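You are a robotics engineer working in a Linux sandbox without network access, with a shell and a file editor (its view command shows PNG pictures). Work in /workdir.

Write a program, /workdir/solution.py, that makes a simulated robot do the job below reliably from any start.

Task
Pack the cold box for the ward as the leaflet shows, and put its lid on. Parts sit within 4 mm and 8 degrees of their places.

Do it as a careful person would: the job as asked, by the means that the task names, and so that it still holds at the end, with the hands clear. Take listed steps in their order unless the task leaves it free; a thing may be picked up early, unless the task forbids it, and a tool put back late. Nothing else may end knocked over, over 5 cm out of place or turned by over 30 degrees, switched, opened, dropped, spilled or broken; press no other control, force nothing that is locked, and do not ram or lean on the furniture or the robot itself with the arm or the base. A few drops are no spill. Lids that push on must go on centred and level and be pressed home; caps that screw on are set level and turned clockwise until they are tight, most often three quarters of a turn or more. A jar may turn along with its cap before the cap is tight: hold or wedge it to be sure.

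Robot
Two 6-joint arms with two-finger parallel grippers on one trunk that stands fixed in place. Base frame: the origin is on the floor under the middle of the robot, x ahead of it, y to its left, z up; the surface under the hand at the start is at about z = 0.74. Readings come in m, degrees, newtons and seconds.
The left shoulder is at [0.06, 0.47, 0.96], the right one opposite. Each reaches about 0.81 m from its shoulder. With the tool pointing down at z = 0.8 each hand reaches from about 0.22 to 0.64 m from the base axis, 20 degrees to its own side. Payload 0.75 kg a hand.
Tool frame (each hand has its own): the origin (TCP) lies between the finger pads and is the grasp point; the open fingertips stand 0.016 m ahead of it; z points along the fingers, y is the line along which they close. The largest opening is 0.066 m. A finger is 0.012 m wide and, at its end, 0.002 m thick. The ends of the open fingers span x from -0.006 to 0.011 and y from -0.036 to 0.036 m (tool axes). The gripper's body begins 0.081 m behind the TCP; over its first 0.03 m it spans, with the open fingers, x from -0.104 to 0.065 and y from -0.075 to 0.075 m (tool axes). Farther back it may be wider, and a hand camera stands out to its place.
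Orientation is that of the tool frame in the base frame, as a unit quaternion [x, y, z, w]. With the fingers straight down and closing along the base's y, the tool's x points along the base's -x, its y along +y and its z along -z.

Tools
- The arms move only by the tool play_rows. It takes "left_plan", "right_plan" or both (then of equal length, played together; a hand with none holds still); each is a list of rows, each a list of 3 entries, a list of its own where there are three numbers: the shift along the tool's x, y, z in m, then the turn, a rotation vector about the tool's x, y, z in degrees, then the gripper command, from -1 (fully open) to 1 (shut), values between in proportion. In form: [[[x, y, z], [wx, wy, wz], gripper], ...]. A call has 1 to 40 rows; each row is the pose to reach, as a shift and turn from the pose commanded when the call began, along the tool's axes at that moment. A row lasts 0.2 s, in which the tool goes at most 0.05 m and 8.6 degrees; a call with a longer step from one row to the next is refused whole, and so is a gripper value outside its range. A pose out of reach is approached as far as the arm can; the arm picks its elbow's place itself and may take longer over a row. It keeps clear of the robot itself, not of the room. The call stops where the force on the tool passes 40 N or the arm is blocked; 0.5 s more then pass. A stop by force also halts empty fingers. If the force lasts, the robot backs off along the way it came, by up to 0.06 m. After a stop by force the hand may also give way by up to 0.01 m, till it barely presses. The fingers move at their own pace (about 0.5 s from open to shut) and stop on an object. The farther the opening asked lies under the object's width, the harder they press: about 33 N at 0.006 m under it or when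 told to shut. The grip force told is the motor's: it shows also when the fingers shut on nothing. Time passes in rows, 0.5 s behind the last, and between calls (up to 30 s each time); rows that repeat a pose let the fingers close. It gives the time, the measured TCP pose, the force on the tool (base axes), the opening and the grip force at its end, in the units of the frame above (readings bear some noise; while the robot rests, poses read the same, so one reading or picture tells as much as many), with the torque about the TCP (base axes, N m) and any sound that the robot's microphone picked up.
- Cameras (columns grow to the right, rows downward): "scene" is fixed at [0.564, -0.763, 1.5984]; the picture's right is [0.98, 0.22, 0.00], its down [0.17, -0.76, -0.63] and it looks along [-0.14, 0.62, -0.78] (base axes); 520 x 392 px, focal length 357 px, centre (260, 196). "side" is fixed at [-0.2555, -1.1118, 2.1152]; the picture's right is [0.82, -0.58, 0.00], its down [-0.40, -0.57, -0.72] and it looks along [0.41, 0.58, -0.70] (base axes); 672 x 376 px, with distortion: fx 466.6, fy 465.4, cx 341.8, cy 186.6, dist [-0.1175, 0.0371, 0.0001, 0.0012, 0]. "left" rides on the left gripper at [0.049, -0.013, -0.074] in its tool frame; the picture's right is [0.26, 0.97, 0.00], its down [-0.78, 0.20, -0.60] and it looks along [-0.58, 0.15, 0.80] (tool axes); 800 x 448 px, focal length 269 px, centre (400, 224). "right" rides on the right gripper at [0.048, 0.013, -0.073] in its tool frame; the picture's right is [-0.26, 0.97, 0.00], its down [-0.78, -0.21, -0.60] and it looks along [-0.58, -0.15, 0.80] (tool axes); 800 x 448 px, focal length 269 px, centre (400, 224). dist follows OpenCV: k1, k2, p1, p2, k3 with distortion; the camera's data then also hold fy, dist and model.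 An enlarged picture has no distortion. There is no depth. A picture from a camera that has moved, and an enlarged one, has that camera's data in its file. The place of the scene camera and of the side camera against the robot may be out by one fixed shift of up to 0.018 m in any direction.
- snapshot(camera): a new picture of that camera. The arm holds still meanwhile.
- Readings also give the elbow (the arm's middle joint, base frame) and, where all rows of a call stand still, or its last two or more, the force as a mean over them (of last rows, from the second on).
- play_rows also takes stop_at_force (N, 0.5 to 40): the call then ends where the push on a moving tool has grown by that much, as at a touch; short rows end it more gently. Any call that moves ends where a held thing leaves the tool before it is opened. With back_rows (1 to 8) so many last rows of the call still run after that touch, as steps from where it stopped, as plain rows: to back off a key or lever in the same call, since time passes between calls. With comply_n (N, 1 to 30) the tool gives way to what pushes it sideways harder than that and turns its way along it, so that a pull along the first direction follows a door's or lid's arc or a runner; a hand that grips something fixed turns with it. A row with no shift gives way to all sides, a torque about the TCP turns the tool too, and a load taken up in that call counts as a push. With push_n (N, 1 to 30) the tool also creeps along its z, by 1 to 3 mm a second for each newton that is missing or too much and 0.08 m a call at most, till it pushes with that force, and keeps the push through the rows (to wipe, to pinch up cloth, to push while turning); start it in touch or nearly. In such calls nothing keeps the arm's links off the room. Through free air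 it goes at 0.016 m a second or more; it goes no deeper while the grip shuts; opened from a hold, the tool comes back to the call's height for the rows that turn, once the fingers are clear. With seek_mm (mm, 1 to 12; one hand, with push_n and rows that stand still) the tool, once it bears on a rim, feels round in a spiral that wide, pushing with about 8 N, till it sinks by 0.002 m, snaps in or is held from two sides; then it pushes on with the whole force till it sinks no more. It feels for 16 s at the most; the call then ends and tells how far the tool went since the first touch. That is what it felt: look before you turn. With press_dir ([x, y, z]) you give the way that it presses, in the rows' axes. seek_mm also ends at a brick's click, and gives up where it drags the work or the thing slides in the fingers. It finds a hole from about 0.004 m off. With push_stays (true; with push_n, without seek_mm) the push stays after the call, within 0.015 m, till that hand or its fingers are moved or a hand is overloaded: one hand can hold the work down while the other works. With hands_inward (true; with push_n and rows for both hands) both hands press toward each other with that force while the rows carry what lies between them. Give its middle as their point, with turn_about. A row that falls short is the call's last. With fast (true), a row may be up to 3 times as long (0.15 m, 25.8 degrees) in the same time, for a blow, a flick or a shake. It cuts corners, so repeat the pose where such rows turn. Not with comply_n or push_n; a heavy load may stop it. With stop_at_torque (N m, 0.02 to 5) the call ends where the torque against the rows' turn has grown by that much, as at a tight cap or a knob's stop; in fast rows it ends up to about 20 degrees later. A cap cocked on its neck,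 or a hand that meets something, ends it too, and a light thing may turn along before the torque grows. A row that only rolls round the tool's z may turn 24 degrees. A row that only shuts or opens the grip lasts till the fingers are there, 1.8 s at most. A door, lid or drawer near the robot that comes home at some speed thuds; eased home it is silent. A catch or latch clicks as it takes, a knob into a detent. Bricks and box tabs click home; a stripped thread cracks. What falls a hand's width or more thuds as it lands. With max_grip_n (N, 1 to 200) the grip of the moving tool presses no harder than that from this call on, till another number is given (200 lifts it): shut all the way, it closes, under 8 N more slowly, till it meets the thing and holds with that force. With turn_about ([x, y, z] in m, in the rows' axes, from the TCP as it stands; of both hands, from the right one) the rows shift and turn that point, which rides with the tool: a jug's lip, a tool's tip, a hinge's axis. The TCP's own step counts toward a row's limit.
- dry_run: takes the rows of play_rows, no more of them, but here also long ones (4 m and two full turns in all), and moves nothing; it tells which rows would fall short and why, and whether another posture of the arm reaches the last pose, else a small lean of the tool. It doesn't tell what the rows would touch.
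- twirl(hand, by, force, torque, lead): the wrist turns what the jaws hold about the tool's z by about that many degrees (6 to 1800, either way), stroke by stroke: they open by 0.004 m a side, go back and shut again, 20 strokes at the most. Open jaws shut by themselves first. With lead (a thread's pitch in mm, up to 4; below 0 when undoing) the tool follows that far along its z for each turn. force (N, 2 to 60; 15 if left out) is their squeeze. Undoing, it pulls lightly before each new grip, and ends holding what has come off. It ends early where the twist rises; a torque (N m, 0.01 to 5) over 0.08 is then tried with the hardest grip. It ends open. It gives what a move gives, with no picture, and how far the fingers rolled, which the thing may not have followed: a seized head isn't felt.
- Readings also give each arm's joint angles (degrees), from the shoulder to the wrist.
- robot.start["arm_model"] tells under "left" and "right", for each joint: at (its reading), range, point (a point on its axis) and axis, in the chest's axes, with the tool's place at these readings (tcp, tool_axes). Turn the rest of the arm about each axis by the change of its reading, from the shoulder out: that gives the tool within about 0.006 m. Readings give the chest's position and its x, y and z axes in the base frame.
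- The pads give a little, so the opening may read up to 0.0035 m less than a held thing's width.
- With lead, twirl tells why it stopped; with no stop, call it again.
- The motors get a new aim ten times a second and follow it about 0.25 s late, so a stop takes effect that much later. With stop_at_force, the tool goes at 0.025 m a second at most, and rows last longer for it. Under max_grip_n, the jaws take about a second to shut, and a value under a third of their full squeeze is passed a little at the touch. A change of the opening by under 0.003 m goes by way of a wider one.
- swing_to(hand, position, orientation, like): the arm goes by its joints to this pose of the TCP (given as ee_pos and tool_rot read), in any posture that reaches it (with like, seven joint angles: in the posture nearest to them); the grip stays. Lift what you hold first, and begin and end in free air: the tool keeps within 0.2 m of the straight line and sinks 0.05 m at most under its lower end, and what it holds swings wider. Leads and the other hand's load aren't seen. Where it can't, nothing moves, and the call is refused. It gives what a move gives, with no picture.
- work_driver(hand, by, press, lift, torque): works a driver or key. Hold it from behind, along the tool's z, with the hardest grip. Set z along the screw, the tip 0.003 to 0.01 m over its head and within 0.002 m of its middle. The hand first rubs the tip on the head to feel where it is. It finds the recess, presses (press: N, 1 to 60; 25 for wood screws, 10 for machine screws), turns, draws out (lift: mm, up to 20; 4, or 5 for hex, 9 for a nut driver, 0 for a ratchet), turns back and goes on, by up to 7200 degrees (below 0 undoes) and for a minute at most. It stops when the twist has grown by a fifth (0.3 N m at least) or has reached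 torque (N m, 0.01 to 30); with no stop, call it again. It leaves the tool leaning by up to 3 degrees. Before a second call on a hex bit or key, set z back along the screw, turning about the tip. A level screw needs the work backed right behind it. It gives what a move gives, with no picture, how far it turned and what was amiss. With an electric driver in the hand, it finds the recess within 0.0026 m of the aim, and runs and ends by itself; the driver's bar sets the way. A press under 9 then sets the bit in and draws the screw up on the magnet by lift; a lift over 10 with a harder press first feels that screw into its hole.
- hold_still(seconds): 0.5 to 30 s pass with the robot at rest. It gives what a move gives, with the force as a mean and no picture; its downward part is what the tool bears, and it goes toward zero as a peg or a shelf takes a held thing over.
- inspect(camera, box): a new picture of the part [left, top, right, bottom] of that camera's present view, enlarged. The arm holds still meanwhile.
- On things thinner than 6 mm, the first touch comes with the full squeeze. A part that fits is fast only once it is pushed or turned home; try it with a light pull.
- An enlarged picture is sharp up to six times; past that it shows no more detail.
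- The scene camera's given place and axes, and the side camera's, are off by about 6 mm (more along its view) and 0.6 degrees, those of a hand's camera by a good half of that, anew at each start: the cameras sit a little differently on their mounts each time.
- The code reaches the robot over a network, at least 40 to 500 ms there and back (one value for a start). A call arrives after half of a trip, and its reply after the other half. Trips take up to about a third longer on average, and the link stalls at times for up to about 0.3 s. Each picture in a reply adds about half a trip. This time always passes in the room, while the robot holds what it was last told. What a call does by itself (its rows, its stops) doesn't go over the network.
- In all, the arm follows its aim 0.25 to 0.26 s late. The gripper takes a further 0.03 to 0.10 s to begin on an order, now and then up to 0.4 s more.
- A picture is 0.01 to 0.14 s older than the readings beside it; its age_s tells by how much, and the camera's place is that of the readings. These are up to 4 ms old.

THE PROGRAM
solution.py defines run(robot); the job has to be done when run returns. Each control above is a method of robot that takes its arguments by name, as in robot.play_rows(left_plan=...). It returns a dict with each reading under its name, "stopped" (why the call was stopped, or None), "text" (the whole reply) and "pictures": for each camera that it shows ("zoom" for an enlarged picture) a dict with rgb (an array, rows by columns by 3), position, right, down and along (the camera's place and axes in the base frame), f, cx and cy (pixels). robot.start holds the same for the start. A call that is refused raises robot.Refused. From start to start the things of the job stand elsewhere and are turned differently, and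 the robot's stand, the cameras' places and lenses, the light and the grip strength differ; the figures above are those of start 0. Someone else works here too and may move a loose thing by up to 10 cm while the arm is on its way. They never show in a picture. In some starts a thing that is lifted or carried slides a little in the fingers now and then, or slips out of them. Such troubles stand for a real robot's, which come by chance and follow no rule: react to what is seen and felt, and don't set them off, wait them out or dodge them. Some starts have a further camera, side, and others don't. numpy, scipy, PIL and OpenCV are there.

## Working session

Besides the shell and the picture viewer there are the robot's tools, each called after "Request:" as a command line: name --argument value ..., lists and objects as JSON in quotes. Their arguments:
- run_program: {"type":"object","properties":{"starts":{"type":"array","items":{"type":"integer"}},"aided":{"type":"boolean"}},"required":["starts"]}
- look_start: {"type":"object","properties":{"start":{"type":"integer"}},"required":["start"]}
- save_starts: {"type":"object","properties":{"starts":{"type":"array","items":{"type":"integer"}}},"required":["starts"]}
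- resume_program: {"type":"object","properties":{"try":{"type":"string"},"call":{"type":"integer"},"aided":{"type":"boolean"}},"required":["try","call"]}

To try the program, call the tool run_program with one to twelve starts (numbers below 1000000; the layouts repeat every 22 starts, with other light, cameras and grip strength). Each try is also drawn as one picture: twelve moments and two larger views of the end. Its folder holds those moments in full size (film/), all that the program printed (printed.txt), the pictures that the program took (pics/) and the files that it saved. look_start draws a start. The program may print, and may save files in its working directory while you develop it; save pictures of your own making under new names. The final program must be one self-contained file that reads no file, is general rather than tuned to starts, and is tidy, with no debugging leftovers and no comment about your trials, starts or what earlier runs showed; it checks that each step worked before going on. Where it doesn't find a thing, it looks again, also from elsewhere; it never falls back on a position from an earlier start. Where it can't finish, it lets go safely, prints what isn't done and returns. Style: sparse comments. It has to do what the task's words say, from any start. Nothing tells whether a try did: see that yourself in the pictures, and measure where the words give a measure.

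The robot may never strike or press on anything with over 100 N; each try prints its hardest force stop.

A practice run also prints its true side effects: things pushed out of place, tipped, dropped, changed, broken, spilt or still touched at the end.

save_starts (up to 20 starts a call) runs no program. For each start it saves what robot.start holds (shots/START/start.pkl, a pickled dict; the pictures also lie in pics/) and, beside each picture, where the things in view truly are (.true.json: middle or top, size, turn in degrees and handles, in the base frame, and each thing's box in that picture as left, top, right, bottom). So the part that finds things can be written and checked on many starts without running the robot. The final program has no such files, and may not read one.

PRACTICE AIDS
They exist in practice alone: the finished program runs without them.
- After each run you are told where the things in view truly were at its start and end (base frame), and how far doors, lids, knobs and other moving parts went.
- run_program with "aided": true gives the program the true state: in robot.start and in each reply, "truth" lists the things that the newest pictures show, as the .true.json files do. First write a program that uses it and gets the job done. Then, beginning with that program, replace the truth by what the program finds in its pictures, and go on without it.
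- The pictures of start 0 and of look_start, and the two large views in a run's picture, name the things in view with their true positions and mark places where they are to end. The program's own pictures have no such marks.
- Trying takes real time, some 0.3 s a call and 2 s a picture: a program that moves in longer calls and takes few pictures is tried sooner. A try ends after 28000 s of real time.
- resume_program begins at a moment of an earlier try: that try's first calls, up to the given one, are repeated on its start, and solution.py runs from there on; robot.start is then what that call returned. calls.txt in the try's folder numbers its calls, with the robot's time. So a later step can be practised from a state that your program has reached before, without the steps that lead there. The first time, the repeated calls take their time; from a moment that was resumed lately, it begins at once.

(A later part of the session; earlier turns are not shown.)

```bash
cd /workdir && cat src/e_scene.py src/f_plan.py
```

```text
# ---------------------------------------------------------------- what stands where

INSERT_PLAY = np.array([0.0025, 0.002])
CELL = 0.01
CELLS = np.stack(np.meshgrid(np.arange(0.15, 0.8, CELL), np.arange(-0.7, 0.7, CELL), [TABLE], indexing="ij"), -1)[:, :, 0]


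def average(poses, weights):
    w = np.divide(weights, np.sum(weights))
    return pose(w @ np.array(poses)[:, :3, 3], Rotation.from_matrix(np.array(poses)[:, :3, :3]).mean(w).as_matrix())


class Scene:
    def __init__(self, arms):
        self.arms, self.parts, self.box = arms, [], None
        self.calibration = Calibration(arms)
        self.bare, self.box_info = np.zeros(CELLS.shape[:2]), 0

    def of(self, kind):
        return [p for p in self.parts if p.kind is kind]

    def standing(self, without=()):
        return [p for p in self.parts if p not in without and all(p is not a.held for a in self.arms)]

    def solids(self, without=(), grow=0.0):
        return [S for p in self.standing(without) for S in p.solids(grow)]

    def find_box(self, views):
        found = [(v, F) for v in views for F in spot(v, BOX, level=TABLE, tilt=6)]
        groups = [[(v, G) for v, G in found if gap(F.T, G.T)[0] < 0.08] for _, F in found]
        group = max(groups, key=lambda g: sum(F.count * F.share for _, F in g), default=[])
        if len(group) < 2:
            return
        self.calibration.box_moved()
        for view, F in sorted(group, key=lambda x: -x[1].count):
            self.calibration.add(view, F)
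        for view in views:
            view.arm.place(view)
            F = fit([view], BOX, self.calibration.box, spread(0.02, 0.02, 3, 3), doubt=0.025)
            if F.good(0.6, 90):
                self.calibration.add(view, F)
        for view in views:
            view.arm.place(view)
        self.box = Part(BOX, self.calibration.box)
        self.parts = [self.box] + [p for p in self.parts if p.kind is not BOX]

    def label_side(self, views):
        """Positive where the box's label is on its -y side, negative where on the other."""
        P = np.array([(x, -0.076, z) for x in np.linspace(-0.05, 0.05, 11) for z in np.linspace(0.037, 0.068, 5)])
        votes = 0.0
        for view in views:
            for side in (1, -1):
                W = xf(self.box.T, P * [1, side, 1])
                facing = unit(view.eye - W) @ self.box.T[:3, 1] * -side
                ok = view.sees(W, self.solids([self.box])) & (facing > 0.25)
                if ok.sum() > 15:
                    blue = sample(view.colour("blue"), view.project(W[ok])) > 0.3
                    votes += side * (facing[ok] * (1 - 2 * blue)).sum() / len(P)
        return votes

    def support(self, kind, T, views, others):
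        """How well the pictures bear out a part at this pose, and the pose that they suggest."""
        score, poses, weights = 0.0, [], []
        for view in views:
            if view.sees(xf(T, [kind.centre]), others)[0] or kind.radius > 0.05 and view.inside(xf(T, kind.centre)):
                F = fit([view], kind, T, spread(0.01, 0.003, 2.5, 6), others, 0.009)
                score += F.count * (1 - 0.5 / max(F.share, 0.25))
                if F.good(0.5, 10):
                    poses.append(F.T)
                    weights.append(F.merit / view.depth(xf(T, kind.centre)) ** 2)
        return (score, average(poses, weights)) if poses else (0.0, T)

    def levels(self):
        """Heights other than the table's on which a dropped part may have come to rest."""
        packed = any(p.seat is not None for p in self.of(INSERT))
        tops = [p.T[2, 3] + FOAM for p in self.of(INSERT) + self.of(LID) if p.seat is None][:1]
        return [TABLE + FLOOR + FOAM * packed, TABLE + RIM - 0.004] + tops

    def search(self, kind, views, loads=(), fallen=False):
        """Adds the missing parts of a kind that the pictures show."""
        others, guesses = self.solids() + list(loads), []

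        def possible(T):
            skin = xf(T, kind.skin)
            near = clearance(skin, self.standing())
            return near > -0.009 and (skin[:, 2].min() < TABLE + 0.02 or near < 0.008)

        levels = [TABLE + 0.003] + self.levels() * fallen
        found = [F for v in views for z in levels for F in spot(v, kind, others, z, fallen=fallen) if possible(F.T)]
        for F in sorted(found, key=lambda F: -F.merit):
            if sum(gap(F.T, T)[0] < 0.012 and F.T[:3, 2] @ T[:3, 2] > 0.9 for T in guesses) < 2:
                guesses.append(F.T)
        for score, T in sorted((self.support(kind, T, views, others) for T in guesses), key=lambda x: -x[0]):
            part = Part(kind, T)
            apart = all(norm(part.centre - p.centre) > 0.028 for p in self.of(kind))
            if score > 4 + 200 * kind.radius and apart and len(self.of(kind)) < kind.count:
                self.parts.append(part)
                for view in views:
                    self.read_face(part, view)

    def put_box(self, T):
        self.box.T = T
        for part in self.parts:
            if part.seat is not None:
                part.T = T @ part.in_box

    def see_box(self, view, loads, doubt):
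        """Refits the box, also if it has been moved, and learns from it."""
        box, others, last = self.box, self.solids([self.box]) + loads, self.box.seen
        if last is not None and last.arm is view.arm and np.abs(last.q - view.q).max() < 15:
            F = fit([view], BOX, box.T, spread(0.002, 0.002, 0.7, 0.7), others, 0.007)
            if F.good(0.8, 15) or F.total < 25:
                return self.adopt_box(view, F, F.good(0.8, 15))
        old = BOX.levelled(box.T)
        old[2, 3] = TABLE
        info = spread(doubt, 0.3 * doubt, 70 * doubt, 200 * doubt)
        F = fit([view], BOX, old, info, others, doubt)
        if F.share < 0.7 and F.total > 60:
            fits = [fit([view], BOX, shifted(old, d), info, others, 0.025) for d in ring(0.025, 0, 6)]
            if not any(G.good(0.8, 80) for G in fits):
                fits += spot(view, BOX, loads, TABLE)
            F = max(fits + [F], key=lambda F: F.merit)
            F.T = F.T @ rot("z", 180 * (F.T[:3, 0] @ old[:3, 0] < 0))
        if gap(F.T, old)[0] < 0.012:
            self.adopt_box(view, F, F.good(0.7, 60) or F.good(0.85, 30))
        else:
            self.adopt_box(view, F, (F.good(0.7, 140) or F.good(0.8, 80)) and abs(F.T[2, 3] - TABLE) < 0.009)

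    def adopt_box(self, view, F, good):
        if DEBUG: DEBUG("box", view.arm, view, F)
        self.box_info = F.info * good
        if good:
            if gap(F.T, self.box.T)[0] > 0.012:
                self.calibration.box_moved()
            relative = inv(view.T) @ F.T
            if F.count > 120:
                self.calibration.add(view, F)
                view.arm.place(view)
            self.put_box(view.T @ relative)
            self.box.seen = view

    def blur(self, point):
        """How loosely the last picture fixed the box's place at a point, in m."""
        J = np.hstack([np.eye(3), np.cross(np.eye(3), point - xf(self.box.T, BOX.centre)).T])[:2]
        return np.sqrt(np.linalg.eigvalsh(J @ np.linalg.inv(self.box_info + spread(0.004, 0.002, 0.7, 0.7)) @ J.T).max())

    def see_insert(self, part, view, loads):
        """Refits the packed insert; what exceeds its play in the box is put down to the box."""
        flat = self.box.T @ at(*part.in_box[:2, 3], FLOOR, yaw_of(part.in_box))
        info, others = spread(0.002, 0.0012, 0.6, 1.5), self.solids([part]) + loads
        F = max((fit([view], PACKED_INSERT, T, info, others, 0.007) for T in (flat, self.box.T @ part.seat.place)), key=lambda F: F.merit)
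        if DEBUG: DEBUG("part", view.arm, view, F, part)
        if F.good(0.75, 40):
            seen = inv(self.box.T) @ F.T
            off = xf(seen, (0, 0, FOAM))[:2]
            within = np.clip(off, -INSERT_PLAY, INSERT_PLAY)
            part.in_box = at(*within, FLOOR, np.clip(yaw_of(seen), -2, 2))
            self.put_box(self.box.T @ at(*(off - within), 0))

    def see_packed(self, part, view, loads):
        """Refits a part in its seat, without taking for granted that it sits well."""
        flat = self.box.T @ at(*part.in_box[:2, 3], part.seat.place[2, 3], yaw_of(part.in_box))
        F = fit([view], part.kind, flat, spread(0.004, 0.003, 3, 4), self.solids([part]) + loads, 0.007)
        if DEBUG: DEBUG("part", view.arm, view, F, part)
        if F.good(0.6, 14 + 400 * part.kind.radius):
            part.T, part.in_box, part.seen = F.T, inv(self.box.T) @ F.T, view
        return F.good(0.6, 14 + 400 * part.kind.radius)

    def shows_top(self, part, view):
        """Whether a picture has a small part's colour where its top should be."""
        if part.kind not in TOPS:
            return False
        colour, P = TOPS[part.kind]
        P = xf(part.T, P)
        P = P[view.sees(P, self.solids(grow=-0.001) + self.loads(view))]
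        return len(P) > 7 and view.share(colour, P) > 0.75

    def see_part(self, part, view, loads):
        """Refits a loose part, also if it has been moved."""
        kind, others = part.kind, self.solids([part]) + loads
        rest, tilt = kind.levelled(part.T), 3 if kind.radius > 0.06 else 1.2
        if gap(rest, part.T)[1] > 9:
            rest, tilt = part.T, 5
        F = fit([view], kind, part.T, spread(0.008, 0.004, tilt, 8), others, 0.011, rest)
        if DEBUG: DEBUG("part", view.arm, view, F, part)
        if F.good(0.52 if gap(F.T, part.T)[0] < 0.005 else 0.65, 12 + 300 * kind.radius):
            part.T, part.seen = F.T, view
            self.read_face(part, view)
        elif F.total > 25 and F.share < 0.4:
            self.parts.remove(part)
            self.search(kind, [view], loads)
            if len(self.of(kind)) < kind.count:
                self.parts.append(part)

    def read_face(self, part, view):
        """Turns a part's frame over if a picture has the logger's display, or a pack's long line of print, at its foot."""
        if part.kind not in FACES:
            return
        length, outward_face, marks = FACES[part.kind]
        T = turned_over(part.T, length)
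        facing = unit(view.eye - part.centre) @ T[:3, :3] @ unit(outward_face)
        P = xf(T, marks + np.sign(facing) * outward_face)
        shown = view.sees(P.reshape(-1, 3), self.solids([part], 0.004)).reshape(P.shape[:3]).all((0, 2))
        if abs(facing) < 0.3 or shown.sum() < 2:
            return
        if part.kind is LOGGER:
            wrong = view.share("grey", P[0], 0.2) > 0.5 and view.share("yellow", P[1]) > 0.75
        else:
            upper, lower = np.abs(np.diff(sample(view.rgb[..., 0], view.project(P[:, shown])), 2)).mean((1, 2))
            wrong = upper > 10 + 4 * lower and tilt_of(T) < 135
        if wrong:
            part.T = T

    def loads(self, view):
        """What the hands put between a camera and the scene."""
        solids = [S for a in self.arms if a.held for S in moved(a.tool @ a.hold, a.held.kind.solids, 0.004)]
        return solids + [S for a in self.arms if a is not view.arm for S in a.solids(0.01)]

    def update(self, view, doubt=0.012):
        """Brings the box and the parts near a camera up to date."""
        loads = self.loads(view)
        if norm(self.box.centre - view.eye) < 0.45:
            self.see_box(view, loads, doubt)
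        for part in sorted(self.standing([self.box]), key=lambda p: norm(p.centre - view.eye)):
            if norm(part.centre - view.eye) < 0.3 and view.inside(part.centre):
                if part.seat is None:
                    self.see_part(part, view, loads)
                elif part.kind is INSERT:
                    self.see_insert(part, view, loads)
        if not any(a.held for a in self.arms):
            self.map_ground(view)

    def map_ground(self, view):
        """Gathers where the table is bare, and where the boards and its near edge are."""
        P = CELLS.reshape(-1, 3)
        ok = view.inside(P) & (norm(P - view.eye, axis=1) < 0.65)
        ok[ok] = view.sees(P[ok], self.solids(grow=0.008))
        if ok.any():
            rgb = sample(view.smooth, view.project(P[ok]))
            taken = (view.likeness(rgb, "board") > 0.15) | (P[ok, 0] < 0.25) & (rgb.max(1) < 0.45 * view.white[2])
            self.bare[ok.reshape(self.bare.shape)] += (1 - 2.5 * taken) / norm(P[ok] - view.eye, axis=1) ** 2

    def room(self, least):
        """A function that tells how far points are from ground not known to be bare."""
        far = cv2.distanceTransform((self.bare > least).astype(np.uint8), cv2.DIST_L2, 5) * CELL

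        def lookup(P):
            i = np.clip(np.rint((P - CELLS[0, 0])[..., :2] / CELL).astype(int), 0, np.subtract(far.shape, 1))
            return far[i[..., 0], i[..., 1]]
        return lookup


# ---------------------------------------------------------------- planning

APPROACH, HOVER, CARRY = 0.06, RIM + 0.025, 0.04
SLACK, TIGHT, RELEASE = 0.024, 0.011, 0.009
REGRASP = 3.0
RIM_POINTS = lattice(corners((-0.1, -0.07, 0), (0.1, 0.07, RIM + 0.003)), (11, 8, 2))[1::2]
RIM_POINTS = RIM_POINTS[(np.abs(RIM_POINTS[:, :2]) > (0.099, 0.069)).any(1)]


def clearance(P, parts):
    """Least distance from each set of points to the parts, up to 0.04 m."""
    flat = P.reshape(-1, 3)
    d = np.full(len(flat), 0.04)
    for part in parts:
        near = np.flatnonzero(((flat - part.centre) ** 2).sum(1) < (np.hypot(part.kind.radius, part.kind.height / 2) + 0.04) ** 2)
        d[near] = np.minimum(d[near], distance(xf(inv(part.T), flat[near]), part.kind.slabs))
    return d.reshape(P.shape[:-1]).min(-1)


def crowding(paths, openings, parts, margin, ground=TABLE, least=0.0015):
    """Cost of the nearness of the hand to the parts and the table, for arrays of poses that it passes."""
    c = np.zeros(openings.shape)
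    for opening in np.unique(openings):
        some, P = openings == opening, hand_points(opening)
        W = [xf(G[some], P) for G in paths]
        c[some] = np.min([clearance(w, parts) for w in W] + [W[0][:, P[:, 2] < -0.02, 2].min(1) - ground - 0.004], 0)
    return np.where(c < least, np.inf, (2 * np.maximum(1 - c / margin, 0)) ** 2)


def posture(arm, G, rise):
    """Cost of holding something at these tool poses and above them."""
    return arm.strain(G) + 0.5 * arm.strain(raised(G, rise)) + ((180 - tilt_of(G)) / 35) ** 2


def grasp_poses(kind, T):
    """Tool poses for a part, lifted where the fingertips would meet the ground, and what that costs."""
    G = T @ kind.grasps
    tips = xf(G, TIPS)[..., 2].min(-1) - np.abs(G[..., 2, 1]) * (kind.widths[:, None] + SLACK) / 2
    lift = np.maximum(xf(T, kind.points)[:, 2].min() + 0.002 - tips, 0)
    return raised(G, lift), np.where(np.abs(G[..., 2, 1]) < 0.35, kind.effort + (lift / 0.005) ** 2, np.inf)


def nearing(G, widths, parts):
    """Cost of bringing the hand to these grasps, opened wide and opened only a little."""
    paths = [backed(G, d) for d in (0, 0.02, 0.04, APPROACH)] + [raised(G, CARRY)]
    wide = crowding(paths, widths + SLACK, parts, 0.012)
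< truncated lines 301-325 >
... the sideways offset at which it is passed, and the error allowed there."""

    def __init__(self, kind, place, gates, neighbours, base=None):
        self.kind, self.place, self.gates, self.base, self.part = kind, place, gates, base, None
        self.rise = HOVER - place[2, 3]
        self.ease = np.where(np.abs(kind.pitches) < 46, kind.effort + (np.minimum(kind.pitches, 0) / 20) ** 2, np.inf)
        ok = np.isfinite(self.ease)
        parts = [Part(BOX, np.eye(4))] + [Part(s.kind, s.place) for s in neighbours]
        self.ease[ok] += leaving(place @ kind.grasps[ok], (kind.widths[:, None] + 0 * ok)[ok] + RELEASE, parts)

    @property
    def T(self):
        """The place; one in the insert follows that most of the way, so that it is nudged to the middle."""
        if self.base is None or self.base.part is None:
            return self.place
        insert = self.base.part.in_box
        return at(*0.7 * xf(insert, (0, 0, FOAM))[:2], 0, 0.7 * yaw_of(insert)) @ self.place

    def costs(self, arm, box):
        cost, ok = self.ease.copy(), np.isfinite(self.ease)
        cost[ok] += posture(arm, box @ self.T @ self.kind.grasps[ok], self.rise)
        return folded(self.kind, cost)

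    def error(self, T):
        """How far a pose in the box's frame is from the place, in m and degrees."""
        D, half = min(inv(self.T) @ T, inv(self.place) @ T, key=lambda D: norm(D[:2, 3])), 180 / self.kind.turns
        yaw = 0 if self.kind.turns > 2 else abs((yaw_of(D) + half) % (2 * half) - half)
        return norm((xf(D, self.kind.centre) - self.kind.centre) * [1, 1, 0.6]), max(tilt_of(D), yaw)


def leaving(G, openings, parts, ground=0.0, least=0.0015):
    """Cost of opening the hand this wide at these poses and lifting it."""
    return crowding([raised(G, dz) for dz in (0, 0.01, 0.025)], openings, parts, 0.007, ground, least)


def seats_of_box():
    rim, ribs, level = RIM - FLOOR, RIBS - FLOOR, FLOOR + FOAM - SOCKET
    seats = [Seat(PACK, at(side * 0.078, 0, FLOOR), [(rim, -side * 0.004, 0.003), (ribs, 0, 0.002)], []) for side in (-1, 1)]
    insert = Seat(INSERT, at(0, 0, FLOOR), [(rim, 0, 0.0025), (ribs, 0, 0.0022)], seats)
    seats.append(insert)
    vials = [Seat(VIAL, at(*xy, level), [], []) for xy in HOLES]
    seats += [Seat(VIAL, v.place, [(SOCKET, 0, 0.0015)], seats + [u for u in vials if u is not v], insert) for v in vials]
    seats.append(Seat(LOGGER, at(*SLOT, level), [(SOCKET, 0, 0.0015)], seats, insert))
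    return seats + [Seat(LID, at(0, 0, RIM - PLUG), [(PLUG, 0, 0.0028)], [])]


class Move:
    """Taking a part with one grasp and leaving it at a pose on the table, or with none, in its seat."""

    def __init__(self, arm, part, costs, target=None):
        self.arm, self.part, self.target, self.cost = arm, part, target, costs.min()
        self.index = np.unravel_index(costs.argmin(), costs.shape)
        self.width = part.kind.widths[self.index[0]]


def drag_path(A, B, n=10):
    """Poses of the box on its way: first towards the robot, then sideways and round."""
    turn, way = wrap(yaw_of(B) - yaw_of(A)), (B - A)[:3, 3]
    return np.array([shifted(A @ rot("z", turn * t ** 3), way * [t * (2 - t), t ** 3, 0]) for t in np.linspace(0, 1, n)])


class Planner:
    def __init__(self, scene):
        self.scene, self.arms, self.seats = scene, scene.arms, seats_of_box()
        self.box_goal, self.reserved, self.barred = None, [], []

    def free(self, kind):
        return [s for s in self.seats if s.kind is kind and s.part is None]

    def seat_costs(self, arm, kind):
        box = self.scene.box.T if self.box_goal is None else self.box_goal
        return np.min([s.costs(arm, box) for s in self.free(kind)], 0)

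    def choose(self, kind):
        """The best next move that brings a part of this kind to its seat, or nearer to it."""
        parts = [p for p in self.scene.of(kind) if p.seat is None]
        picks = [(a, p, table_costs(a, kind, p.T, self.scene.standing([p])) + p.misses) for p in parts for a in self.arms]
        moves = [Move(a, p, c + self.seat_costs(a, kind)) for a, p, c in picks]
        if min(m.cost for m in moves) > REGRASP + 2:
            moves += self.stagings(*min(picks, key=lambda x: x[2].min()))
        return min(moves, key=lambda m: m.cost)

    def best_seat(self, arm):
        """The free seat that suits a held part as it sits in the hand, and the part's turn in it."""
        kind, best = arm.held.kind, (np.inf, None, None)
        turns = np.linspace(0, 360, 72 if kind.turns > 2 else kind.turns, endpoint=False)
        for seat in self.free(kind):
            G = self.scene.box.T @ seat.T @ rot("z", turns) @ inv(arm.hold)
            cost = leaving(G, np.full(len(G), arm.opening + 0.003 + RELEASE), self.scene.standing(), TABLE, -0.002) + posture(arm, G, seat.rise)
            best = min(best, (cost.min(), seat, rot("z", turns[cost.argmin()])), key=lambda x: x[0])
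        return best[1:]

    def widest(self, arm):
        """How far the hand may open where it is."""
        openings = np.minimum(arm.opening + 0.003 + RELEASE + np.array([0.021, 0.012, 0.005, 0]), 0.066)
        return openings[leaving(np.array([arm.tool] * 4), openings, self.scene.standing(), TABLE - 0.01, -1).argmin()]

    def aside(self, part):
        picks = [(a, part, table_costs(a, part.kind, part.T, self.scene.standing([part])) + part.misses) for a in self.arms]
        return min((m for pick in picks for m in self.stagings(*pick)), key=lambda m: m.cost, default=None)

    def free_spots(self, part, rest):
        """Some points on the bare table, each with the yaws at which a part has room there."""
        room, others = self.scene.room(0), self.scene.standing([part]) + self.reserved + self.barred
        P, yaws = CELLS[10:42:3, 26:115:4].reshape(-1, 3), np.arange(0, 360, 30)
        for p in P[np.argsort(np.sin(np.arange(len(P)) * 12.9))]:
            W = xf(pose(p) @ rot("z", yaws) @ rest, part.kind.skin)
            ok = (room(W).min(1) > 0.022) & (np.abs(W[..., 1]).max(1) < 0.5)
            if ok.any() and (clearance(W[ok], others) > 0.035).any():
                yield p, yaws[ok][clearance(W[ok], others) > 0.035]

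    def resting_place(self, arm):
        """A free place on the table for the held part, as it sits in the hand; one that has swung may come down on an edge."""
        part, best = arm.held, (np.inf, None)
        for extra, rest in enumerate(part.kind.rests):
            for (p, yaws), lean in itertools.product(itertools.islice(self.free_spots(part, rest), 60), (0, -18, 18)):
                T = pose(p) @ rot("z", yaws) @ rest @ inv(arm.hold) @ rot("y", lean) @ arm.hold
                T = raised(T, TABLE - xf(T, part.kind.points)[..., 2].min(-1))
                G = T @ inv(arm.hold)
                cost = posture(arm, G, CARRY) + 6 * extra + abs(lean) / 6
                if cost.min() < best[0]:
                    cost += leaving(G, np.full(len(G), arm.opening + SLACK), self.scene.standing(), TABLE)
                    best = min(best, (cost.min(), T[cost.argmin()]), key=lambda x: x[0])
        return best[1]

    def stagings(self, arm, part, pick):
        """Moves that leave a part on the table, where it is easier to take it on to its seat."""
        kind, others = part.kind, self.scene.standing([part]) + self.reserved
        if not np.isfinite(pick.min()):
            return []
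        stand = np.where(np.abs(kind.pitches) < 53, 2 * REGRASP + (kind.pitches / 35) ** 2, np.inf)
        onward = {a: np.minimum(self.seat_costs(a, kind), stand) for a in self.arms}

        def move(T, parts, after):
            cost = pick + table_costs(arm, kind, T, parts, pick < pick.min() + 6)
            rest = after(T, parts) if np.isfinite(cost.min()) else 0
            return Move(arm, part, cost + rest + REGRASP + 2 * norm(T[:3, 3] - part.T[:3, 3]), T)

        def after(T, parts):
            return min((table_costs(a, kind, T, parts, c < np.inf) + c).min() for a, c in onward.items())

        for rest in kind.rests:
            moves, period = [], 360 // (kind.turns if rest is kind.rests[0] else 1)
            for p, yaws in itertools.islice(self.free_spots(part, rest), 45):
                known = functools.cache(lambda yaw: after(at(*p, yaw) @ rest, None))
                moves += [move(at(*p, yaw) @ rest, None, lambda *_: known(yaw % period)) for yaw in yaws]
            moves = [move(m.target, others, after) for m in sorted(moves, key=lambda m: m.cost)[:12]]
            if any(np.isfinite(m.cost) for m in moves):
                return moves
        return []

    def box_plan(self, fixed=()):
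        """Where to drag the box so that both hands work well in it: (move, parts in the way), or None to leave it."""
        scene, box = self.scene, self.scene.box
        loose = [p for p in scene.standing([box]) if p.seat is None]
        picks = {(a, p): table_costs(a, p.kind, p.T) for a in self.arms for p in loose}
        holds = {a: table_costs(a, BOX, box.T, scene.standing([box])) + box.misses for a in self.arms}
        rough = scene.room(-1e-9)
        outline = lattice(corners((-0.102, -0.072, 0.012), (0.102, 0.072, 0.012)), (15, 11, 1))[:165]

        def work(T):
            total = 0.0
            for seat in (s for s in self.seats if s.part is None):
                costs = {a: seat.costs(a, T) for a in self.arms}
                direct = [(picks[a, p] + costs[a]).min() - min(picks[b, p].min() for b in self.arms)
                          for a in self.arms for p in loose if p.kind is seat.kind and np.isfinite(picks[a, p].min())]
                total += min(direct + [REGRASP + c.min() for c in costs.values()] + [50])
            return total

        best, least = None, work(box.T) - 1.5
        for x, y, turn in itertools.product(np.arange(0.3, 0.43, 0.03), np.arange(-0.16, 0.17, 0.04), range(-60, 61, 15)):
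            path = drag_path(box.T, at(x, y, TABLE, yaw_of(box.T) + turn))
            swept = xf(path, outline)
            room = rough(swept).min(1)
            if room[-1] < 0.025 or room.min() < min(0.015, room[0]):
                continue
            gaps = [(p, clearance(swept, [p])) for p in loose]
            in_way = [p for p, c in gaps if c[1:].min() < min(0.018, c[0] - 0.002) or c[-1] < 0.025]
            cost = (turn / 45) ** 2 + sum(1.5 + 25 * p.kind.radius + 100 * (p in fixed) for p in in_way)
            moves = [Move(a, box, c + 0.5 * table_costs(a, BOX, path[-1], only=np.isfinite(c)), path[-1]) for a, c in holds.items()]
            move = min(moves, key=lambda m: m.cost)
            cost += 0.3 * move.cost
            if cost < least and cost + work(path[-1]) < least:
                best, least = (move, in_way), cost + work(path[-1])
        return best

    def margins(self, arm, Q):
        """How far the hand and its load keep from everything at these postures."""
        P = hand_points(max(arm.opening, arm.aperture))
        if arm.held is not None:
            P = np.vstack([P, xf(arm.hold, arm.held.kind.skin)])
        W = xf(arm.true(Q), P)
        other = next(a for a in self.arms if a is not arm)
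        parts = self.scene.standing() + ([] if other.held is None else [Part(other.held.kind, other.tool @ other.hold)])
        apart = norm(arm.body(Q)[:, :, None] - other.body(), axis=-1).min((1, 2)) - 0.075
        far_side = (0.72 + 0.5 * (W[..., 2] - TABLE) - W[..., 0]).min(1)
        return np.min([clearance(W, parts), W[..., 2].min(1) - TABLE - 0.01, apart, far_side,
                       off_plate(arm.true(Q)) - 0.01], 0)

    def route(self, arm, goal):
        """Postures by which the arm gets to a goal posture clear of everything."""
        def above(q):
            Q = arm.solve(raised(np.array([arm.true(q)] * 3), np.array([0.04, 0.09, 0.15])))[0]
            return [[]] + [[x] for x in Q[np.isfinite(strain(Q, 0))]]

        best, most = None, -np.inf
        options = sorted(itertools.product(enumerate(above(arm.q)), enumerate(above(goal))), key=lambda x: x[0][0] + x[1][0])
        for stations in [a + b + [goal] for (_, a), (_, b) in options] + [above(arm.q)[-1] + [arm.home] + above(goal)[-1] + [goal]]:
            Q = np.array([arm.q] + stations)
            Q = np.vstack([np.linspace(a, b, 3 + int(np.abs(b - a) @ [0.6, 0.6, 0.5, 0.2, 0.25, 0.1])) for a, b in zip(Q, Q[1:])])
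            c, p = self.margins(arm, Q), arm.true(Q)[:, :3, 3]
            need = np.min([0.03 + 0 * c] + [c[k] - 0.003 + 0.15 * norm(p - p[k], axis=1) for k in (0, -1)], 0)
            if (c - need).min() >= 0:
                return stations
            if (c - need).min() > most:
                best, most = stations, (c - need).min()
        return best

    def vantage(self, arm, T):
        """A posture at or near a tool pose from which the camera sees the box's rim past the held part."""
        steps = np.vstack([(0, 0, 0)] + [ring(r, z, 12) for r in (0.05, 0.1, 0.15) for z in (0.01, 0.06)])
        poses = np.array([shifted(T @ rot("y", tilt), d) for tilt in (0, -12, 12) for d in steps])
        cost = 0.3 * arm.strain(poses) + [np.divide(gap(T, U), (0.1, 20)).sum() for U in poses]
        Q, rim, best = arm.solve(poses)[0], xf(self.scene.box.T, RIM_POINTS), (np.inf, None)
        for k in np.argsort(cost):
            if cost[k] < best[0] and (k == 0 or self.margins(arm, Q[k:k + 1])[0] > 0.018):
                blind = max(1 - arm.would_see(Q[k], rim, []).mean() / 0.45, 0)
                best = min(best, (cost[k] + 5 * blind, Q[k]), key=lambda x: x[0])
        return best[1]

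    def viewpoint(self, arms, points, span, shun=(), without=(), slant=0, keen=1):
        """An arm and a posture from which its camera sees the points well, from about this far."""
        target, solids, best = points.mean(0), self.scene.solids(without, -0.002), (np.inf, None, None)
        turns = (rot("z", np.arange(0.0, 360, 15))[:, None] @ DOWN @ rot("y", -np.arange(-25.0, 51, 15))).reshape(-1, 4, 4)
        for arm in arms:
            solids_now = solids + next(a for a in self.arms if a is not arm).solids()
            aims = xf(arm.mount, span * unit(np.array([(u, -0.3, 1.0) for u in (-0.4, 0.0, 0.4)])))
            T = np.vstack([shifted(turns, target - turns[:, :3, :3] @ aim) for aim in aims])
            Q, short = arm.solve(T)
            cost = strain(Q, np.maximum(short - 0.06, 0)) + 20 * short + np.abs(Q - arm.q).max(1) / 150
            sight = unit((T @ arm.mount)[:, :3, 3] - target)
            cost += ((np.degrees(np.arccos(sight[:, 2])) - slant) / 30) ** 2 + sum(3 * (sight @ s > 0.9) for s in shun)
            order = [k for k in np.argsort(cost)[:60] if np.isfinite(cost[k])]
            for k, margin in zip(order, self.margins(arm, Q[order]) if order else []):
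                if margin > 0.03 and cost[k] < best[0]:
                    total = cost[k] + 8 * keen * (1 - arm.would_see(Q[k], points, solids_now).mean())
                    best = min(best, (total, arm, Q[k]), key=lambda x: x[0])
        return best[1:]
```

```bash
cd /workdir && cat src/g_job.py; echo ------; cat dev/rec.py
```

```text
# ---------------------------------------------------------------- the job

SURVEY = [(0.46, 0.2, 1.02, -150, -10), (0.46, 0.2, 1.02, -90, -10), (0.3, 0.22, 1.02, -30, 0), (0.52, 0.3, 1.02, 30, 5)]
ORDER = [PACK, INSERT, VIAL, LOGGER, LID]
BULKY = [PACK, INSERT, LID]


class Lowering:
    """Guides a held part down into a seat; sight measures part and box anew and tells whether it could."""

    def __init__(self, scene, arm, seat, turn):
        self.scene, self.arm, self.seat, self.turn = scene, arm, seat, turn

    def place(self, height, aside=0.0):
        return self.scene.box.T @ pose((aside, 0, height)) @ (self.seat.place if height < 0 else self.seat.T) @ self.turn

    def goal(self, height, aside=0.0):
        return self.place(height, aside) @ inv(self.arm.hold)

    def miss(self, aside=0.0):
        """Sideways error of the part's foot, its height over the seat, and that of its highest corner."""
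        foot = self.seat.kind.foot
        off = xf(inv(self.place(0, aside)) @ self.arm.tool @ self.arm.hold, foot) - foot
        return norm(off[:, :2], axis=1).max(), off[:, 2].mean(), off[:, 2].max()

    def align(self, sight, height, aside, allowed):
        for _ in range(4):
            self.arm.line(self.goal(height + 0.008, aside), 0.008, lead=0.5)
            seen = sight()
            if DEBUG: DEBUG("miss", self, aside, "align")
            if not seen or self.miss(aside)[0] > 0.014:
                return False
            if self.miss(aside)[0] < allowed:
                return True
        return self.miss(aside)[0] < 2 * allowed

    def enter(self, sight, height, aside, allowed):
        for _ in range(3):
            if not self.align(sight, height, aside, allowed):
                return False
            self.arm.line(self.goal(height - 0.012, aside), 0.004, touching=True, lead=0.3)
            seen = sight()
            if DEBUG: DEBUG("miss", self, aside, "enter")
            _, middle, corner = self.miss()
            if seen and middle < height - 0.0045 and corner < height - 0.0025:
                return True
            self.arm.relax()
            self.arm.line(raised(self.arm.tool, 0.006 + corner - middle))
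        return False

    def elbow_room(self, goal):
        """A sideways step that takes the fingers away from what is close to them at this pose."""
        steps = np.vstack([(0, 0, 0), ring(0.001, 0, 12)])
        room = clearance(xf(shifted(np.array([goal] * len(steps)), steps), hand_points(self.arm.opening)), self.scene.standing())
        return steps[room.argmax()] * (room[0] < 0.0035)

    def sink(self, sight):
        """Goes on down in short steps, and eases off sideways where the part or a finger binds."""
        arm, ease, binds = self.arm, np.zeros(3), 0
        while binds < 4:
            height = self.miss()[1] - 0.014 if self.miss()[1] > 0.019 else 0.003 if self.miss()[1] > 0.009 else -0.002
            away = self.elbow_room(self.goal(height)) * min(binds + (self.seat.kind is PACK), 3)
            goal = shifted(self.goal(height), ease + away)
            arm.line(goal, 0.005, touching=True, lead=0.5)
            if DEBUG: DEBUG("miss", self, 0, "home")
            if self.miss()[1] < 0.004 and height < 0:
                return
            if self.miss()[1] > height + 0.006:
                binds, ease = binds + 1, ease + 0.001 * unit((goal - arm.tool)[:3, 3] * [1, 1, 0]) * (not away.any())
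                arm.relax()
                if self.miss()[1] > 0.009:
                    arm.line(raised(arm.tool, 0.004))
                    sight()

    def lower(self, sight):
        """True with the part down in its seat, or so deep in its guide that it slides home; False with it back above the box."""
        if all(self.enter(sight, *gate) for gate in self.seat.gates):
            self.sink(sight)
            if self.miss()[1] < max(0.007, min(self.seat.gates[-1][0] - 0.008, 0.02)):
                return True
        self.arm.line(raised(self.arm.tool, self.seat.rise - self.miss()[1]), 0.008)
        return False


class Job:
    def __init__(self, robot):
        self.arms = [Arm(robot, side) for side in ("left", "right")]
        self.scene = Scene(self.arms)
        self.plan = Planner(self.scene)
        self.fumbles = 0

    def other(self, arm):
        return self.arms[arm is self.arms[0]]

    def go(self, arm, q, alone=True):
        if alone:
            self.park(self.other(arm))
        for _ in range(3):
            if arm.swing(self.plan.route(arm, q)):
                return
            arm.line(raised(arm.tool, 0.03))
        raise Stuck("the %s arm is blocked" % arm.side)

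    def park(self, arm):
        if np.abs(arm.q - arm.home).max() > 5:
            self.go(arm, arm.home, alone=False)

    def look(self, arm, doubt=0.012):
        view = arm.picture()
        view.load_seen = arm.held is not None and arm.see_load(view, self.scene.solids())
        self.scene.update(view, doubt)
        return view

    def look_at(self, points, span, shun=(), doubt=0.012, **options):
        arm, q = self.plan.viewpoint([a for a in self.arms if a.held is None], points, span, shun, **options)
        if arm is not None:
            arm.aperture = 0.066
            self.go(arm, q)
            return self.look(arm, doubt)

    # ---- finding things

    def tour(self):
        views = []
        for arm in sorted(self.arms, key=lambda a: -np.abs(a.q - a.home).max()):
            arm.aperture = 0.066
            for q in [arm.solve(arm.station(*s))[0] for s in SURVEY] + [arm.home]:
                self.go(arm, q)
                views.append(arm.picture())
        return views

    def survey(self):
        scene, views = self.scene, self.tour()
        for arm in self.arms:
            arm.find_fingers([v for v in views if v.arm is arm])
        for view in views:
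            view.arm.place(view)
        scene.find_box(views)
        if scene.box is None:
            raise Stuck("the cold box was not found")
        for kind in KINDS[1:]:
            scene.search(kind, views)
        for view in views:
            scene.map_ground(view)
        if scene.label_side(views) < 0:
            scene.put_box(scene.box.T @ rot("z", 180))
        for kind in KINDS[1:]:
            self.find(kind)

    def find(self, kind, near=None, views=()):
        """Looks for missing parts of a kind: in pictures at hand, round a point, then all over the table."""
        scene, views = self.scene, list(views)

        def missing():
            if len(scene.of(kind)) < kind.count and views:
                scene.search(kind, views, fallen=True)
            return len(scene.of(kind)) < kind.count

        points = [] if near is None else [near[:2]] * 3
        points += [(x, y) for y in (0.15, -0.15, 0.45, -0.45) for x in (0.35, 0.62)]
        shun = []
        for x, y in points:
            if not missing():
                return
            area = ring(0.09, TABLE + 0.03, 12, x, y)
            view = self.look_at(area, 0.32, shun if near is not None and len(shun) < 3 else ())
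            if view is not None:
                views.append(view)
                shun.append(unit(view.eye - area.mean(0)))
        if missing():
            raise Stuck("a %s was not found" % kind.name)

    def look_again(self, part, views=()):
        if part.kind is BOX:
            return self.find_box_again(0.03)
        self.scene.parts.remove(part)
        self.find(part.kind, part.centre, views)
        found = self.scene.parts[-1]
        if norm(found.centre - part.centre) < 0.01:
            found.misses = part.misses + 0.3

    def find_box_again(self, doubt):
        box, shun = self.scene.box, []
        for span in (0.3, 0.36, 0.42):
            view = self.look_at(xf(box.T, RIM_POINTS), span, shun, doubt=doubt, slant=20)
            if view is not None and box.seen is view:
                return
            shun += [] if view is None else [unit(view.eye - box.centre)]
        raise Stuck("the cold box is no longer to be seen")

    # ---- taking and leaving

    def take(self, move):
        """Grips a part; False if it is not where it was, or the grip fails."""
        arm, part, kind, scene = move.arm, move.part, move.part.kind, self.scene
        planned, G = part.T, grasp_poses(kind, part.T)[0][move.index]
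        gape = move.width + (SLACK, TIGHT)[nearing(G[None], np.array([move.width]), scene.standing([part])).argmin()]
        arm.aperture = min(gape, 0.066)
        self.go(arm, arm.solve(backed(G, APPROACH))[0])
        view = self.look(arm)
        if part not in scene.parts:
            return False
        if part.seen is not view:
            part.misses[move.index] += 1
            self.look_again(part, [view])
            return False
        if max(np.divide(gap(planned, part.T), (0.015, 12))) > 1:
            return False
        G = grasp_poses(kind, part.T)[0][move.index]
        arrived = arm.line(backed(G, 0.035)) and arm.reach(G)
        if DEBUG: DEBUG("grasp", arm, G, part)
        if arrived:
            before = arm.tool
            arm.grip(0)
            if -0.006 < arm.opening - move.width < 0.003:
                arm.held, arm.pinch, arm.hold_seen = part, xf(kind.grasps[move.index], (PAD_X, 0, 0.005)), False
                arm.hold = kind.squared(inv(before) @ part.T, arm.pinch)
                return True
            arm.grip(gape)
        part.misses[move.index] += 2
        arm.line(backed(arm.tool, APPROACH))
        self.fumbles += 1
        if self.fumbles > 10:
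            raise Stuck("the %s cannot be gripped" % kind.name)
        self.look_again(part)
        return False

    def let_go(self, arm, lift):
        arm.relax()
        opening = self.plan.widest(arm)
        part, arm.held = arm.held, None
        part.T = arm.tool @ arm.hold
        arm.grip(opening)
        arm.line(raised(arm.tool, lift), 0.008)

    def set_down(self, arm, target=None):
        """Leaves the held part on the table; if no place will do, where it came from."""
        part = arm.held
        for last in (False, False, False, False, True):
            if target is None or not np.isfinite(posture(arm, target @ inv(arm.hold), CARRY)):
                target = self.plan.resting_place(arm)
            if target is None or last:
                target = part.T
            self.go(arm, arm.solve(raised(target, CARRY) @ inv(arm.hold))[0])
            self.look(arm)
            if last or clearance(xf(target, part.kind.skin), self.scene.standing()) > 0.01:
                arm.line(raised(target, 0.008) @ inv(arm.hold), lead=0.7)
                arm.line(raised(target, -0.01) @ inv(arm.hold), 0.004, touching=True)
                if DEBUG: DEBUG("down", arm, target)
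                if last or xf(arm.tool @ arm.hold, part.kind.points)[:, 2].min() < TABLE + 0.01:
                    self.let_go(arm, CARRY + 0.02)
                    part.T, part.misses = part.kind.levelled(part.T), 0 * part.misses
                    return
                arm.relax()
                arm.line(raised(arm.tool, CARRY))
            self.plan.barred.append(Part(part.kind, target))
            target = None

    def carry_out(self, move):
        arm, part, box = move.arm, move.part, self.scene.box
        if DEBUG: DEBUG("move", move)
        if not self.take(move):
            return
        in_box = (np.abs(xf(inv(box.T), part.centre)[:2]) < (0.1, 0.07)).all()
        try:
            arm.line(raised(arm.tool, max(TABLE + HOVER - xf(part.T, part.kind.points)[:, 2].min(), CARRY) if in_box else CARRY), 0.008)
            self.look(arm)
            if move.target is not None:
                self.set_down(arm, move.target)
            elif not self.seat(arm):
                self.set_down(arm)
        except Slipped:
            if DEBUG: DEBUG("SLIPPED")
            self.recover(arm)

    def recover(self, arm):
        """Finds a part that has slipped from the hand; if it has slid into a seat, it stays there."""
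        part, arm.held = arm.held, None
        part.T = arm.tool @ arm.hold
        arm.grip(self.plan.widest(arm))
        arm.line(raised(arm.tool, CARRY))
        self.look_again(part)
        found = self.scene.parts[-1]
        lies = inv(self.scene.box.T) @ found.T
        for seat in self.plan.free(part.kind) * (part.kind is self.next_kind() and part.kind is not LID):
            if max(np.divide(seat.error(lies), (0.008, 10))) < 1:
                self.packed(found, seat, lies)

    # ---- the box

    def drag(self, move):
        arm, scene = move.arm, self.scene
        if DEBUG: DEBUG("move", move)
        if not self.take(move):
            return False
        start = scene.box.T
        path = drag_path(start, move.target, 200)[np.rint(199 * ease(int(gap(start, move.target)[0] / 0.01) + 8)).astype(int)]
        try:
            arm.trace(raised(path @ inv(start) @ arm.tool, 0.002), touching=True)
            self.let_go(arm, 0.06)
        except Slipped:
            arm.held = None
            arm.line(raised(arm.tool, 0.06))
        scene.put_box(scene.box.T)
        scene.calibration.box_moved()
        self.find_box_again(0.03)
        return True

    def bring_box(self):
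        """Draws the box to where both hands reach into it, after clearing its way."""
        plan, fixed = self.plan, []
        for _ in range(12):
            found = plan.box_plan(fixed)
            if found is None:
                break
            move, in_way = found
            if in_way:
                plan.box_goal, plan.reserved = move.target, [Part(BOX, T) for T in drag_path(self.scene.box.T, move.target)]
                aside = plan.aside(in_way[0])
                plan.box_goal, plan.reserved = None, []
                if aside is None or not np.isfinite(aside.cost):
                    fixed.append(in_way[0])
                else:
                    self.carry_out(aside)
            else:
                self.drag(move)

    # ---- packing

    def seat(self, arm):
        """Lowers the held part into its seat and leaves it there; False if it is still in the hand."""
        scene, part = self.scene, arm.held
        for attempt in range(4):
            seat, turn = self.plan.best_seat(arm)
            if seat is None:
                return False
            way = Lowering(scene, arm, seat, turn)
            sight = self.hover(way, attempt > 1)
            if sight is not None and way.lower(sight):
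                break
        else:
            return False
        if part.kind is LID:
            arm.press(18, 2)
        self.let_go(arm, max(seat.rise - 0.035, 0.05))
        self.packed(part, seat, seat.T @ turn, self.other(arm) if part.kind is LID else arm)
        return True

    def packed(self, part, seat, in_box, witness=None):
        seat.part, part.seat, part.in_box = part, seat, in_box
        self.scene.put_box(self.scene.box.T)
        self.scene.calibration.box_moved()
        self.check(part, [witness and self.look(witness)])

    def hover(self, way, by_feel):
        """Brings the part over its seat; gives the function that measures both, or None if the box is not where it was."""
        arm, scene, over = way.arm, self.scene, way.goal(way.seat.rise)
        kind, watcher = arm.held.kind, functools.cache(lambda: self.watcher(arm))

        def watched(view=None):
            lies = watcher()()
            if lies is not None and kind is LID:
                arm.hold = inv(arm.tool) @ scene.box.T @ lies
            elif lies is not None:
                scene.put_box(arm.tool @ arm.hold @ inv(lies))
                scene.box.seen = view
            return lies is not None

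        def sight():
            if kind is LID:
                return watched()
            view = self.look(arm)
            foot = (arm.tool @ arm.hold)[:3, 3]
            if kind in BULKY and foot[2] > TABLE + RIM - 0.018 and scene.blur(foot) > 0.0014:
                watched(view)
            return view.load_seen or by_feel and arm.hold_seen

        self.go(arm, arm.solve(over)[0] if kind is LID else self.plan.vantage(arm, over))
        first = None if kind is LID else self.look(arm)
        if not (first is not None and first is scene.box.seen or kind in BULKY and watched(first)):
            self.find_box_again(0.03)
        elif max(np.divide(gap(over, way.goal(way.seat.rise)), (0.02, 10))) < 1:
            if way.miss()[0] > 0.02:
                self.go(arm, arm.solve(way.goal(way.seat.rise))[0])
                watcher.cache_clear()
            return sight

    def watcher(self, arm):
        """Brings the other hand's camera to the box; gives a function that measures the held part's pose in the box's frame."""
        scene, helper, kind = self.scene, self.other(arm), arm.held.kind
        walls = xf(scene.box.T, np.vstack([rounded(0.109, 0.079, 0.014, z, n=2) for z in (0.0, RIM)]))
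        load = xf(arm.tool @ arm.hold, kind.skin[::len(kind.skin) // 24])
        _, q = self.plan.viewpoint([helper], np.vstack([walls, load]), 0.31, slant=45, keen=2)
        helper.aperture = 0.066
        self.go(helper, helper.home if q is None else q, alone=False)
        doubts = spread(0.008, 0.008, 1.5, 2) if kind is LID else spread(0.005, 0.001, 0.3, 0.4)
        box = None

        def watch():
            nonlocal box
            view = helper.picture()
            view.blockers += arm.solids(0.012)
            lies, start = inv(scene.box.T) @ arm.tool @ arm.hold, scene.box.T if box is None else box
            cover = moved(start @ lies, kind.solids, 0.008 if box is None else 0.004)
            F = None if box is None else fit([view], BOX, box, spread(0.0007, 0.0003, 0.1, 0.3), cover, 0.004)
            if F is None or F.share < 0.65 and F.total > 20:
                F = fit([view], BOX, start, spread(0.008, 0.005, 1.2, 2), cover, 0.012)
                if not (F.good(0.6, 50) or F.good(0.85, 30)):
                    return None
            box = F.T
            G = max((fit([view], kind, box @ lies, doubts, moved(box, BOX.solids), d) for d in (0.005, 0.012)), key=lambda G: G.merit)
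            if DEBUG: DEBUG("watch", view, G, F, arm)
            return inv(box) @ G.T if G.good(0.6, 35) else None
        return watch

    def check(self, part, views):
        """Makes sure that a packed part sits right, from further sides if need be; if not, it counts as loose again."""
        scene, seat, shun = self.scene, part.seat, []
        top = xf(part.T, part.kind.points[part.kind.points[:, 2] > 0.45 * part.kind.height])
        part.seen = None
        for k in range(3):
            view = views[-1] if k == 0 else self.look_at(top, 0.2 + part.kind.radius, shun, without=[part], slant=45 * (part.kind is LID))
            if view is None:
                continue
            views.append(view)
            shun.append(unit(view.eye - top.mean(0)))
            seen = scene.see_packed(part, view, scene.loads(view))
            if DEBUG: DEBUG("seated", part, view)
            if max(np.divide(seat.error(part.in_box), (0.0048, 7))) < 1 and (seen or scene.shows_top(part, view)):
                return
        seat.part = part.seat = None
        part.misses = 0 * part.misses
        if part.seen is None:
            self.look_again(part, [v for v in views[-1:] if v])

    def review(self):
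        """Looks over all that is in the box."""
        view = self.look_at(xf(self.scene.box.T, rounded(0.08, 0.04, 0.01, 0.075, n=2)), 0.24)
        views = [view]
        for part in [p for p in self.scene.parts if p.seat is not None and p.kind is not INSERT]:
            self.check(part, views)

    def next_kind(self):
        return next((kind for kind in ORDER if self.plan.free(kind)), None)

    def pack(self):
        reviewed, stand, second_looks = False, None, iter(range(4))
        for _ in range(45):
            kind = self.next_kind()
            if kind is None:
                return
            if stand is None or max(np.divide(gap(stand, self.scene.box.T), (0.03, 15))) > 1:
                self.bring_box()
                stand = self.scene.box.T
            if kind is LID and not reviewed:
                self.review()
                reviewed = self.next_kind() is LID
                continue
            move = self.plan.choose(kind)
            if np.isfinite(move.cost):
                self.carry_out(move)
            elif next(second_looks, None) is not None:
                self.look_again(move.part)
            else:
                raise Stuck("the %s cannot be reached" % kind.name)
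        if self.next_kind() is not None:
            raise Stuck("the %s would not go into its place" % self.next_kind().name)

    def withdraw(self):
        for arm in self.arms:
            with contextlib.suppress(Stuck, Slipped):
                if arm.held is not None:
                    self.set_down(arm)
            with contextlib.suppress(Stuck, Slipped):
                self.park(arm)


def run(robot):
    job = Job(robot)
    try:
        job.survey()
        job.pack()
        print("The cold box is packed and closed.")
    except (Stuck, robot.Refused) as why:
        print("Stopped: %s. Not in place: %s." % (why, ", ".join(s.kind.name for s in job.plan.seats if s.part is None)))
    job.withdraw()
------


import pickle, time, traceback
LOG, NOTES, REC, LIMIT = [], [], [], 520
NAMES={'cold box':BOX,'cool pack':PACK,'insulin vial':VIAL,'temperature logger':LOGGER,'vial insert':INSERT,'cold box lid':LID}
OUT=open('debug.txt','w')
def say(*a):
    print('%3d'%REC[0].n,*a,file=OUT,flush=True)
def six(D):
    return '[%s mm %s deg]'%(' '.join('%.1f'%x for x in D[:3,3]*1e3),' '.join('%.1f'%x for x in np.degrees(logm(D[:3,:3]))))
def truth_rel(kind,near):
    """true foot of the part nearest to a point, in the box frame"""
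    tr=getattr(REC[0],'truth_',None) or []
    b=[t for t in tr if t['name']=='cold box']; c=[t for t in tr if NAMES.get(t['name']) is kind]
    if not b or not c: return ''
    t=min(c,key=lambda t:norm(np.subtract(t['centre'],near))); B=at(*b[0]['centre'][:2],TABLE,b[0]['yaw'])
    return 'TRUE centre in box %s yaw %d tilt %d'%((xf(inv(B),t['centre'])*1e3).round(0),wrap(t['yaw']-b[0]['yaw']),t['tilt'])
def DEBUG(what,*a):
    job=REC[1] if len(REC)>1 else None
    if what in('load','box','part'):
        arm,view,F=a[:3]; kind=arm.held.kind if what=='load' else BOX if what=='box' else a[3].kind
        NOTES.append(dict(n=REC[0].n,what=what,kind=kind.name,T=F.T,cam=view.T,count=F.count,share=F.share,opening=view.opening,tool=arm.true(view.q)))
        if what=='load': say('   load',F.count,'%.2f'%F.share,six(inv(arm.hold)@inv(arm.true(view.q))@F.T),'open %.1f'%(view.opening*1e3))
        elif what=='box':
            if F.count: say('   box',F.count,'%.2f'%F.share,six(inv(job.scene.box.T)@F.T))
        elif F.count and norm(a[3].centre-view.eye)<.2: say('   part',kind.name,F.count,'%.2f'%F.share,six(inv(a[3].T)@F.T))
    elif what=='watch':
        view,lid,box,arm=a
        for k,F in((arm.held.kind,lid),(BOX,box)): NOTES.append(dict(n=REC[0].n,what=what,kind=k.name,T=F.T,cam=view.T,count=F.count,share=F.share,opening=view.opening,tool=view.arm.true(view.q)))
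        say('   watch',lid.count,'%.2f'%lid.share,box.count,'%.2f'%box.share,six(inv(box.T)@lid.T),'corr',((inv(box.T)@lid.T-inv(job.scene.box.T)@arm.tool@arm.hold)[:3,3]*1e3).round(1))
    elif what=='move':
        m=a[0];k=m.part.kind
        say('MOVE',k.name,m.arm.side,'at',m.part.centre.round(3),'a%d p%d c%.1f'%(m.index[0],k.pitches[m.index[1]],m.cost),'' if m.target is None else '> %s tilt %d yaw %d'%(m.target[:2,3].round(2),tilt_of(m.target),yaw_of(m.target)),'t=%.0f'%REC[0].t)
    elif what=='grasp': say('  grasp err',six(inv(a[1])@a[0].tool))
    elif what=='down': say('  down',six(inv(a[1])@a[0].tool@a[0].hold))
    elif what=='miss':
        way,aside,why=a; arm=way.arm; B=inv(job.scene.box.T); goal=B@way.place(0,aside); T=B@arm.tool@arm.hold; D=T@inv(goal); D[:3,3]=T[:3,3]-goal[:3,3]
        say('  ',why,six(D),'%.1f'%(way.miss(aside)[0]*1e3),truth_rel(arm.held.kind,xf(arm.tool@arm.hold,(0,0,arm.held.kind.height/2))) if LOG[-1]['call']=='snapshot' else '')
    elif what=='seated':
        p,view=a; T=p.in_box; e=p.seat.error(T)
        say(' SEATED',p.kind.name,p.seen is view,(xf(T,(0,0,p.kind.height/2))*1e3).round(1),'err %.1f mm %.1f deg'%(e[0]*1e3,e[1]),truth_rel(p.kind,p.centre))
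    else: say(what,*a)


class Recorder:
    truth_ = None
    t = 0

    def __init__(self, robot):
        self.robot, self.start, self.Refused, self.n = robot, robot.start, robot.Refused, 0
        REC.append(self)
        self.keep("start", {}, robot.start)

    def keep(self, name, args, r):
        d = {k: v for k, v in r.items() if k not in ("pictures",)}
        d["pictures"] = {c: {k: v for k, v in p.items() if k != "rgb"} for c, p in r.get("pictures", {}).items()}
        LOG.append(dict(call=name, n=self.n, args=args, reply=d, wall=time.time()))
        if "t" in r: self.t = r["t"]
        if r.get("truth"): self.truth_ = r["truth"]
        if r.get("stopped"): say("   STOPPED", r["stopped"])
        for l in r.get('text','').split('\n'):
            if any(w in l for w in('sound','heard','click','thud','seek','push')): say('   TEXT',l[:200])

    def __getattr__(self, name):
        f = getattr(self.robot, name)

        def call(**args):
            if self.n > LIMIT: raise RuntimeError('call budget')
            r = f(**args)
            self.n += 1
            self.keep(name, args, r)
            return r
        return call


real_run, real_init = run, Job.__init__
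def init(self, robot):
    real_init(self, robot); REC.append(self)
Job.__init__ = init


def run(robot):
    np.set_printoptions(precision=4, suppress=True, linewidth=170)
    try:
        real_run(Recorder(robot))
    except Exception:
        print(traceback.format_exc()[-300:]); say(traceback.format_exc())
    finally:
        print('calls',REC[0].n,'t %.0f'%REC[0].t,'cpu %.0f'%time.process_time())
        pickle.dump(LOG, open("log.pkl", "wb")); pickle.dump(NOTES, open("notes.pkl", "wb"))
```

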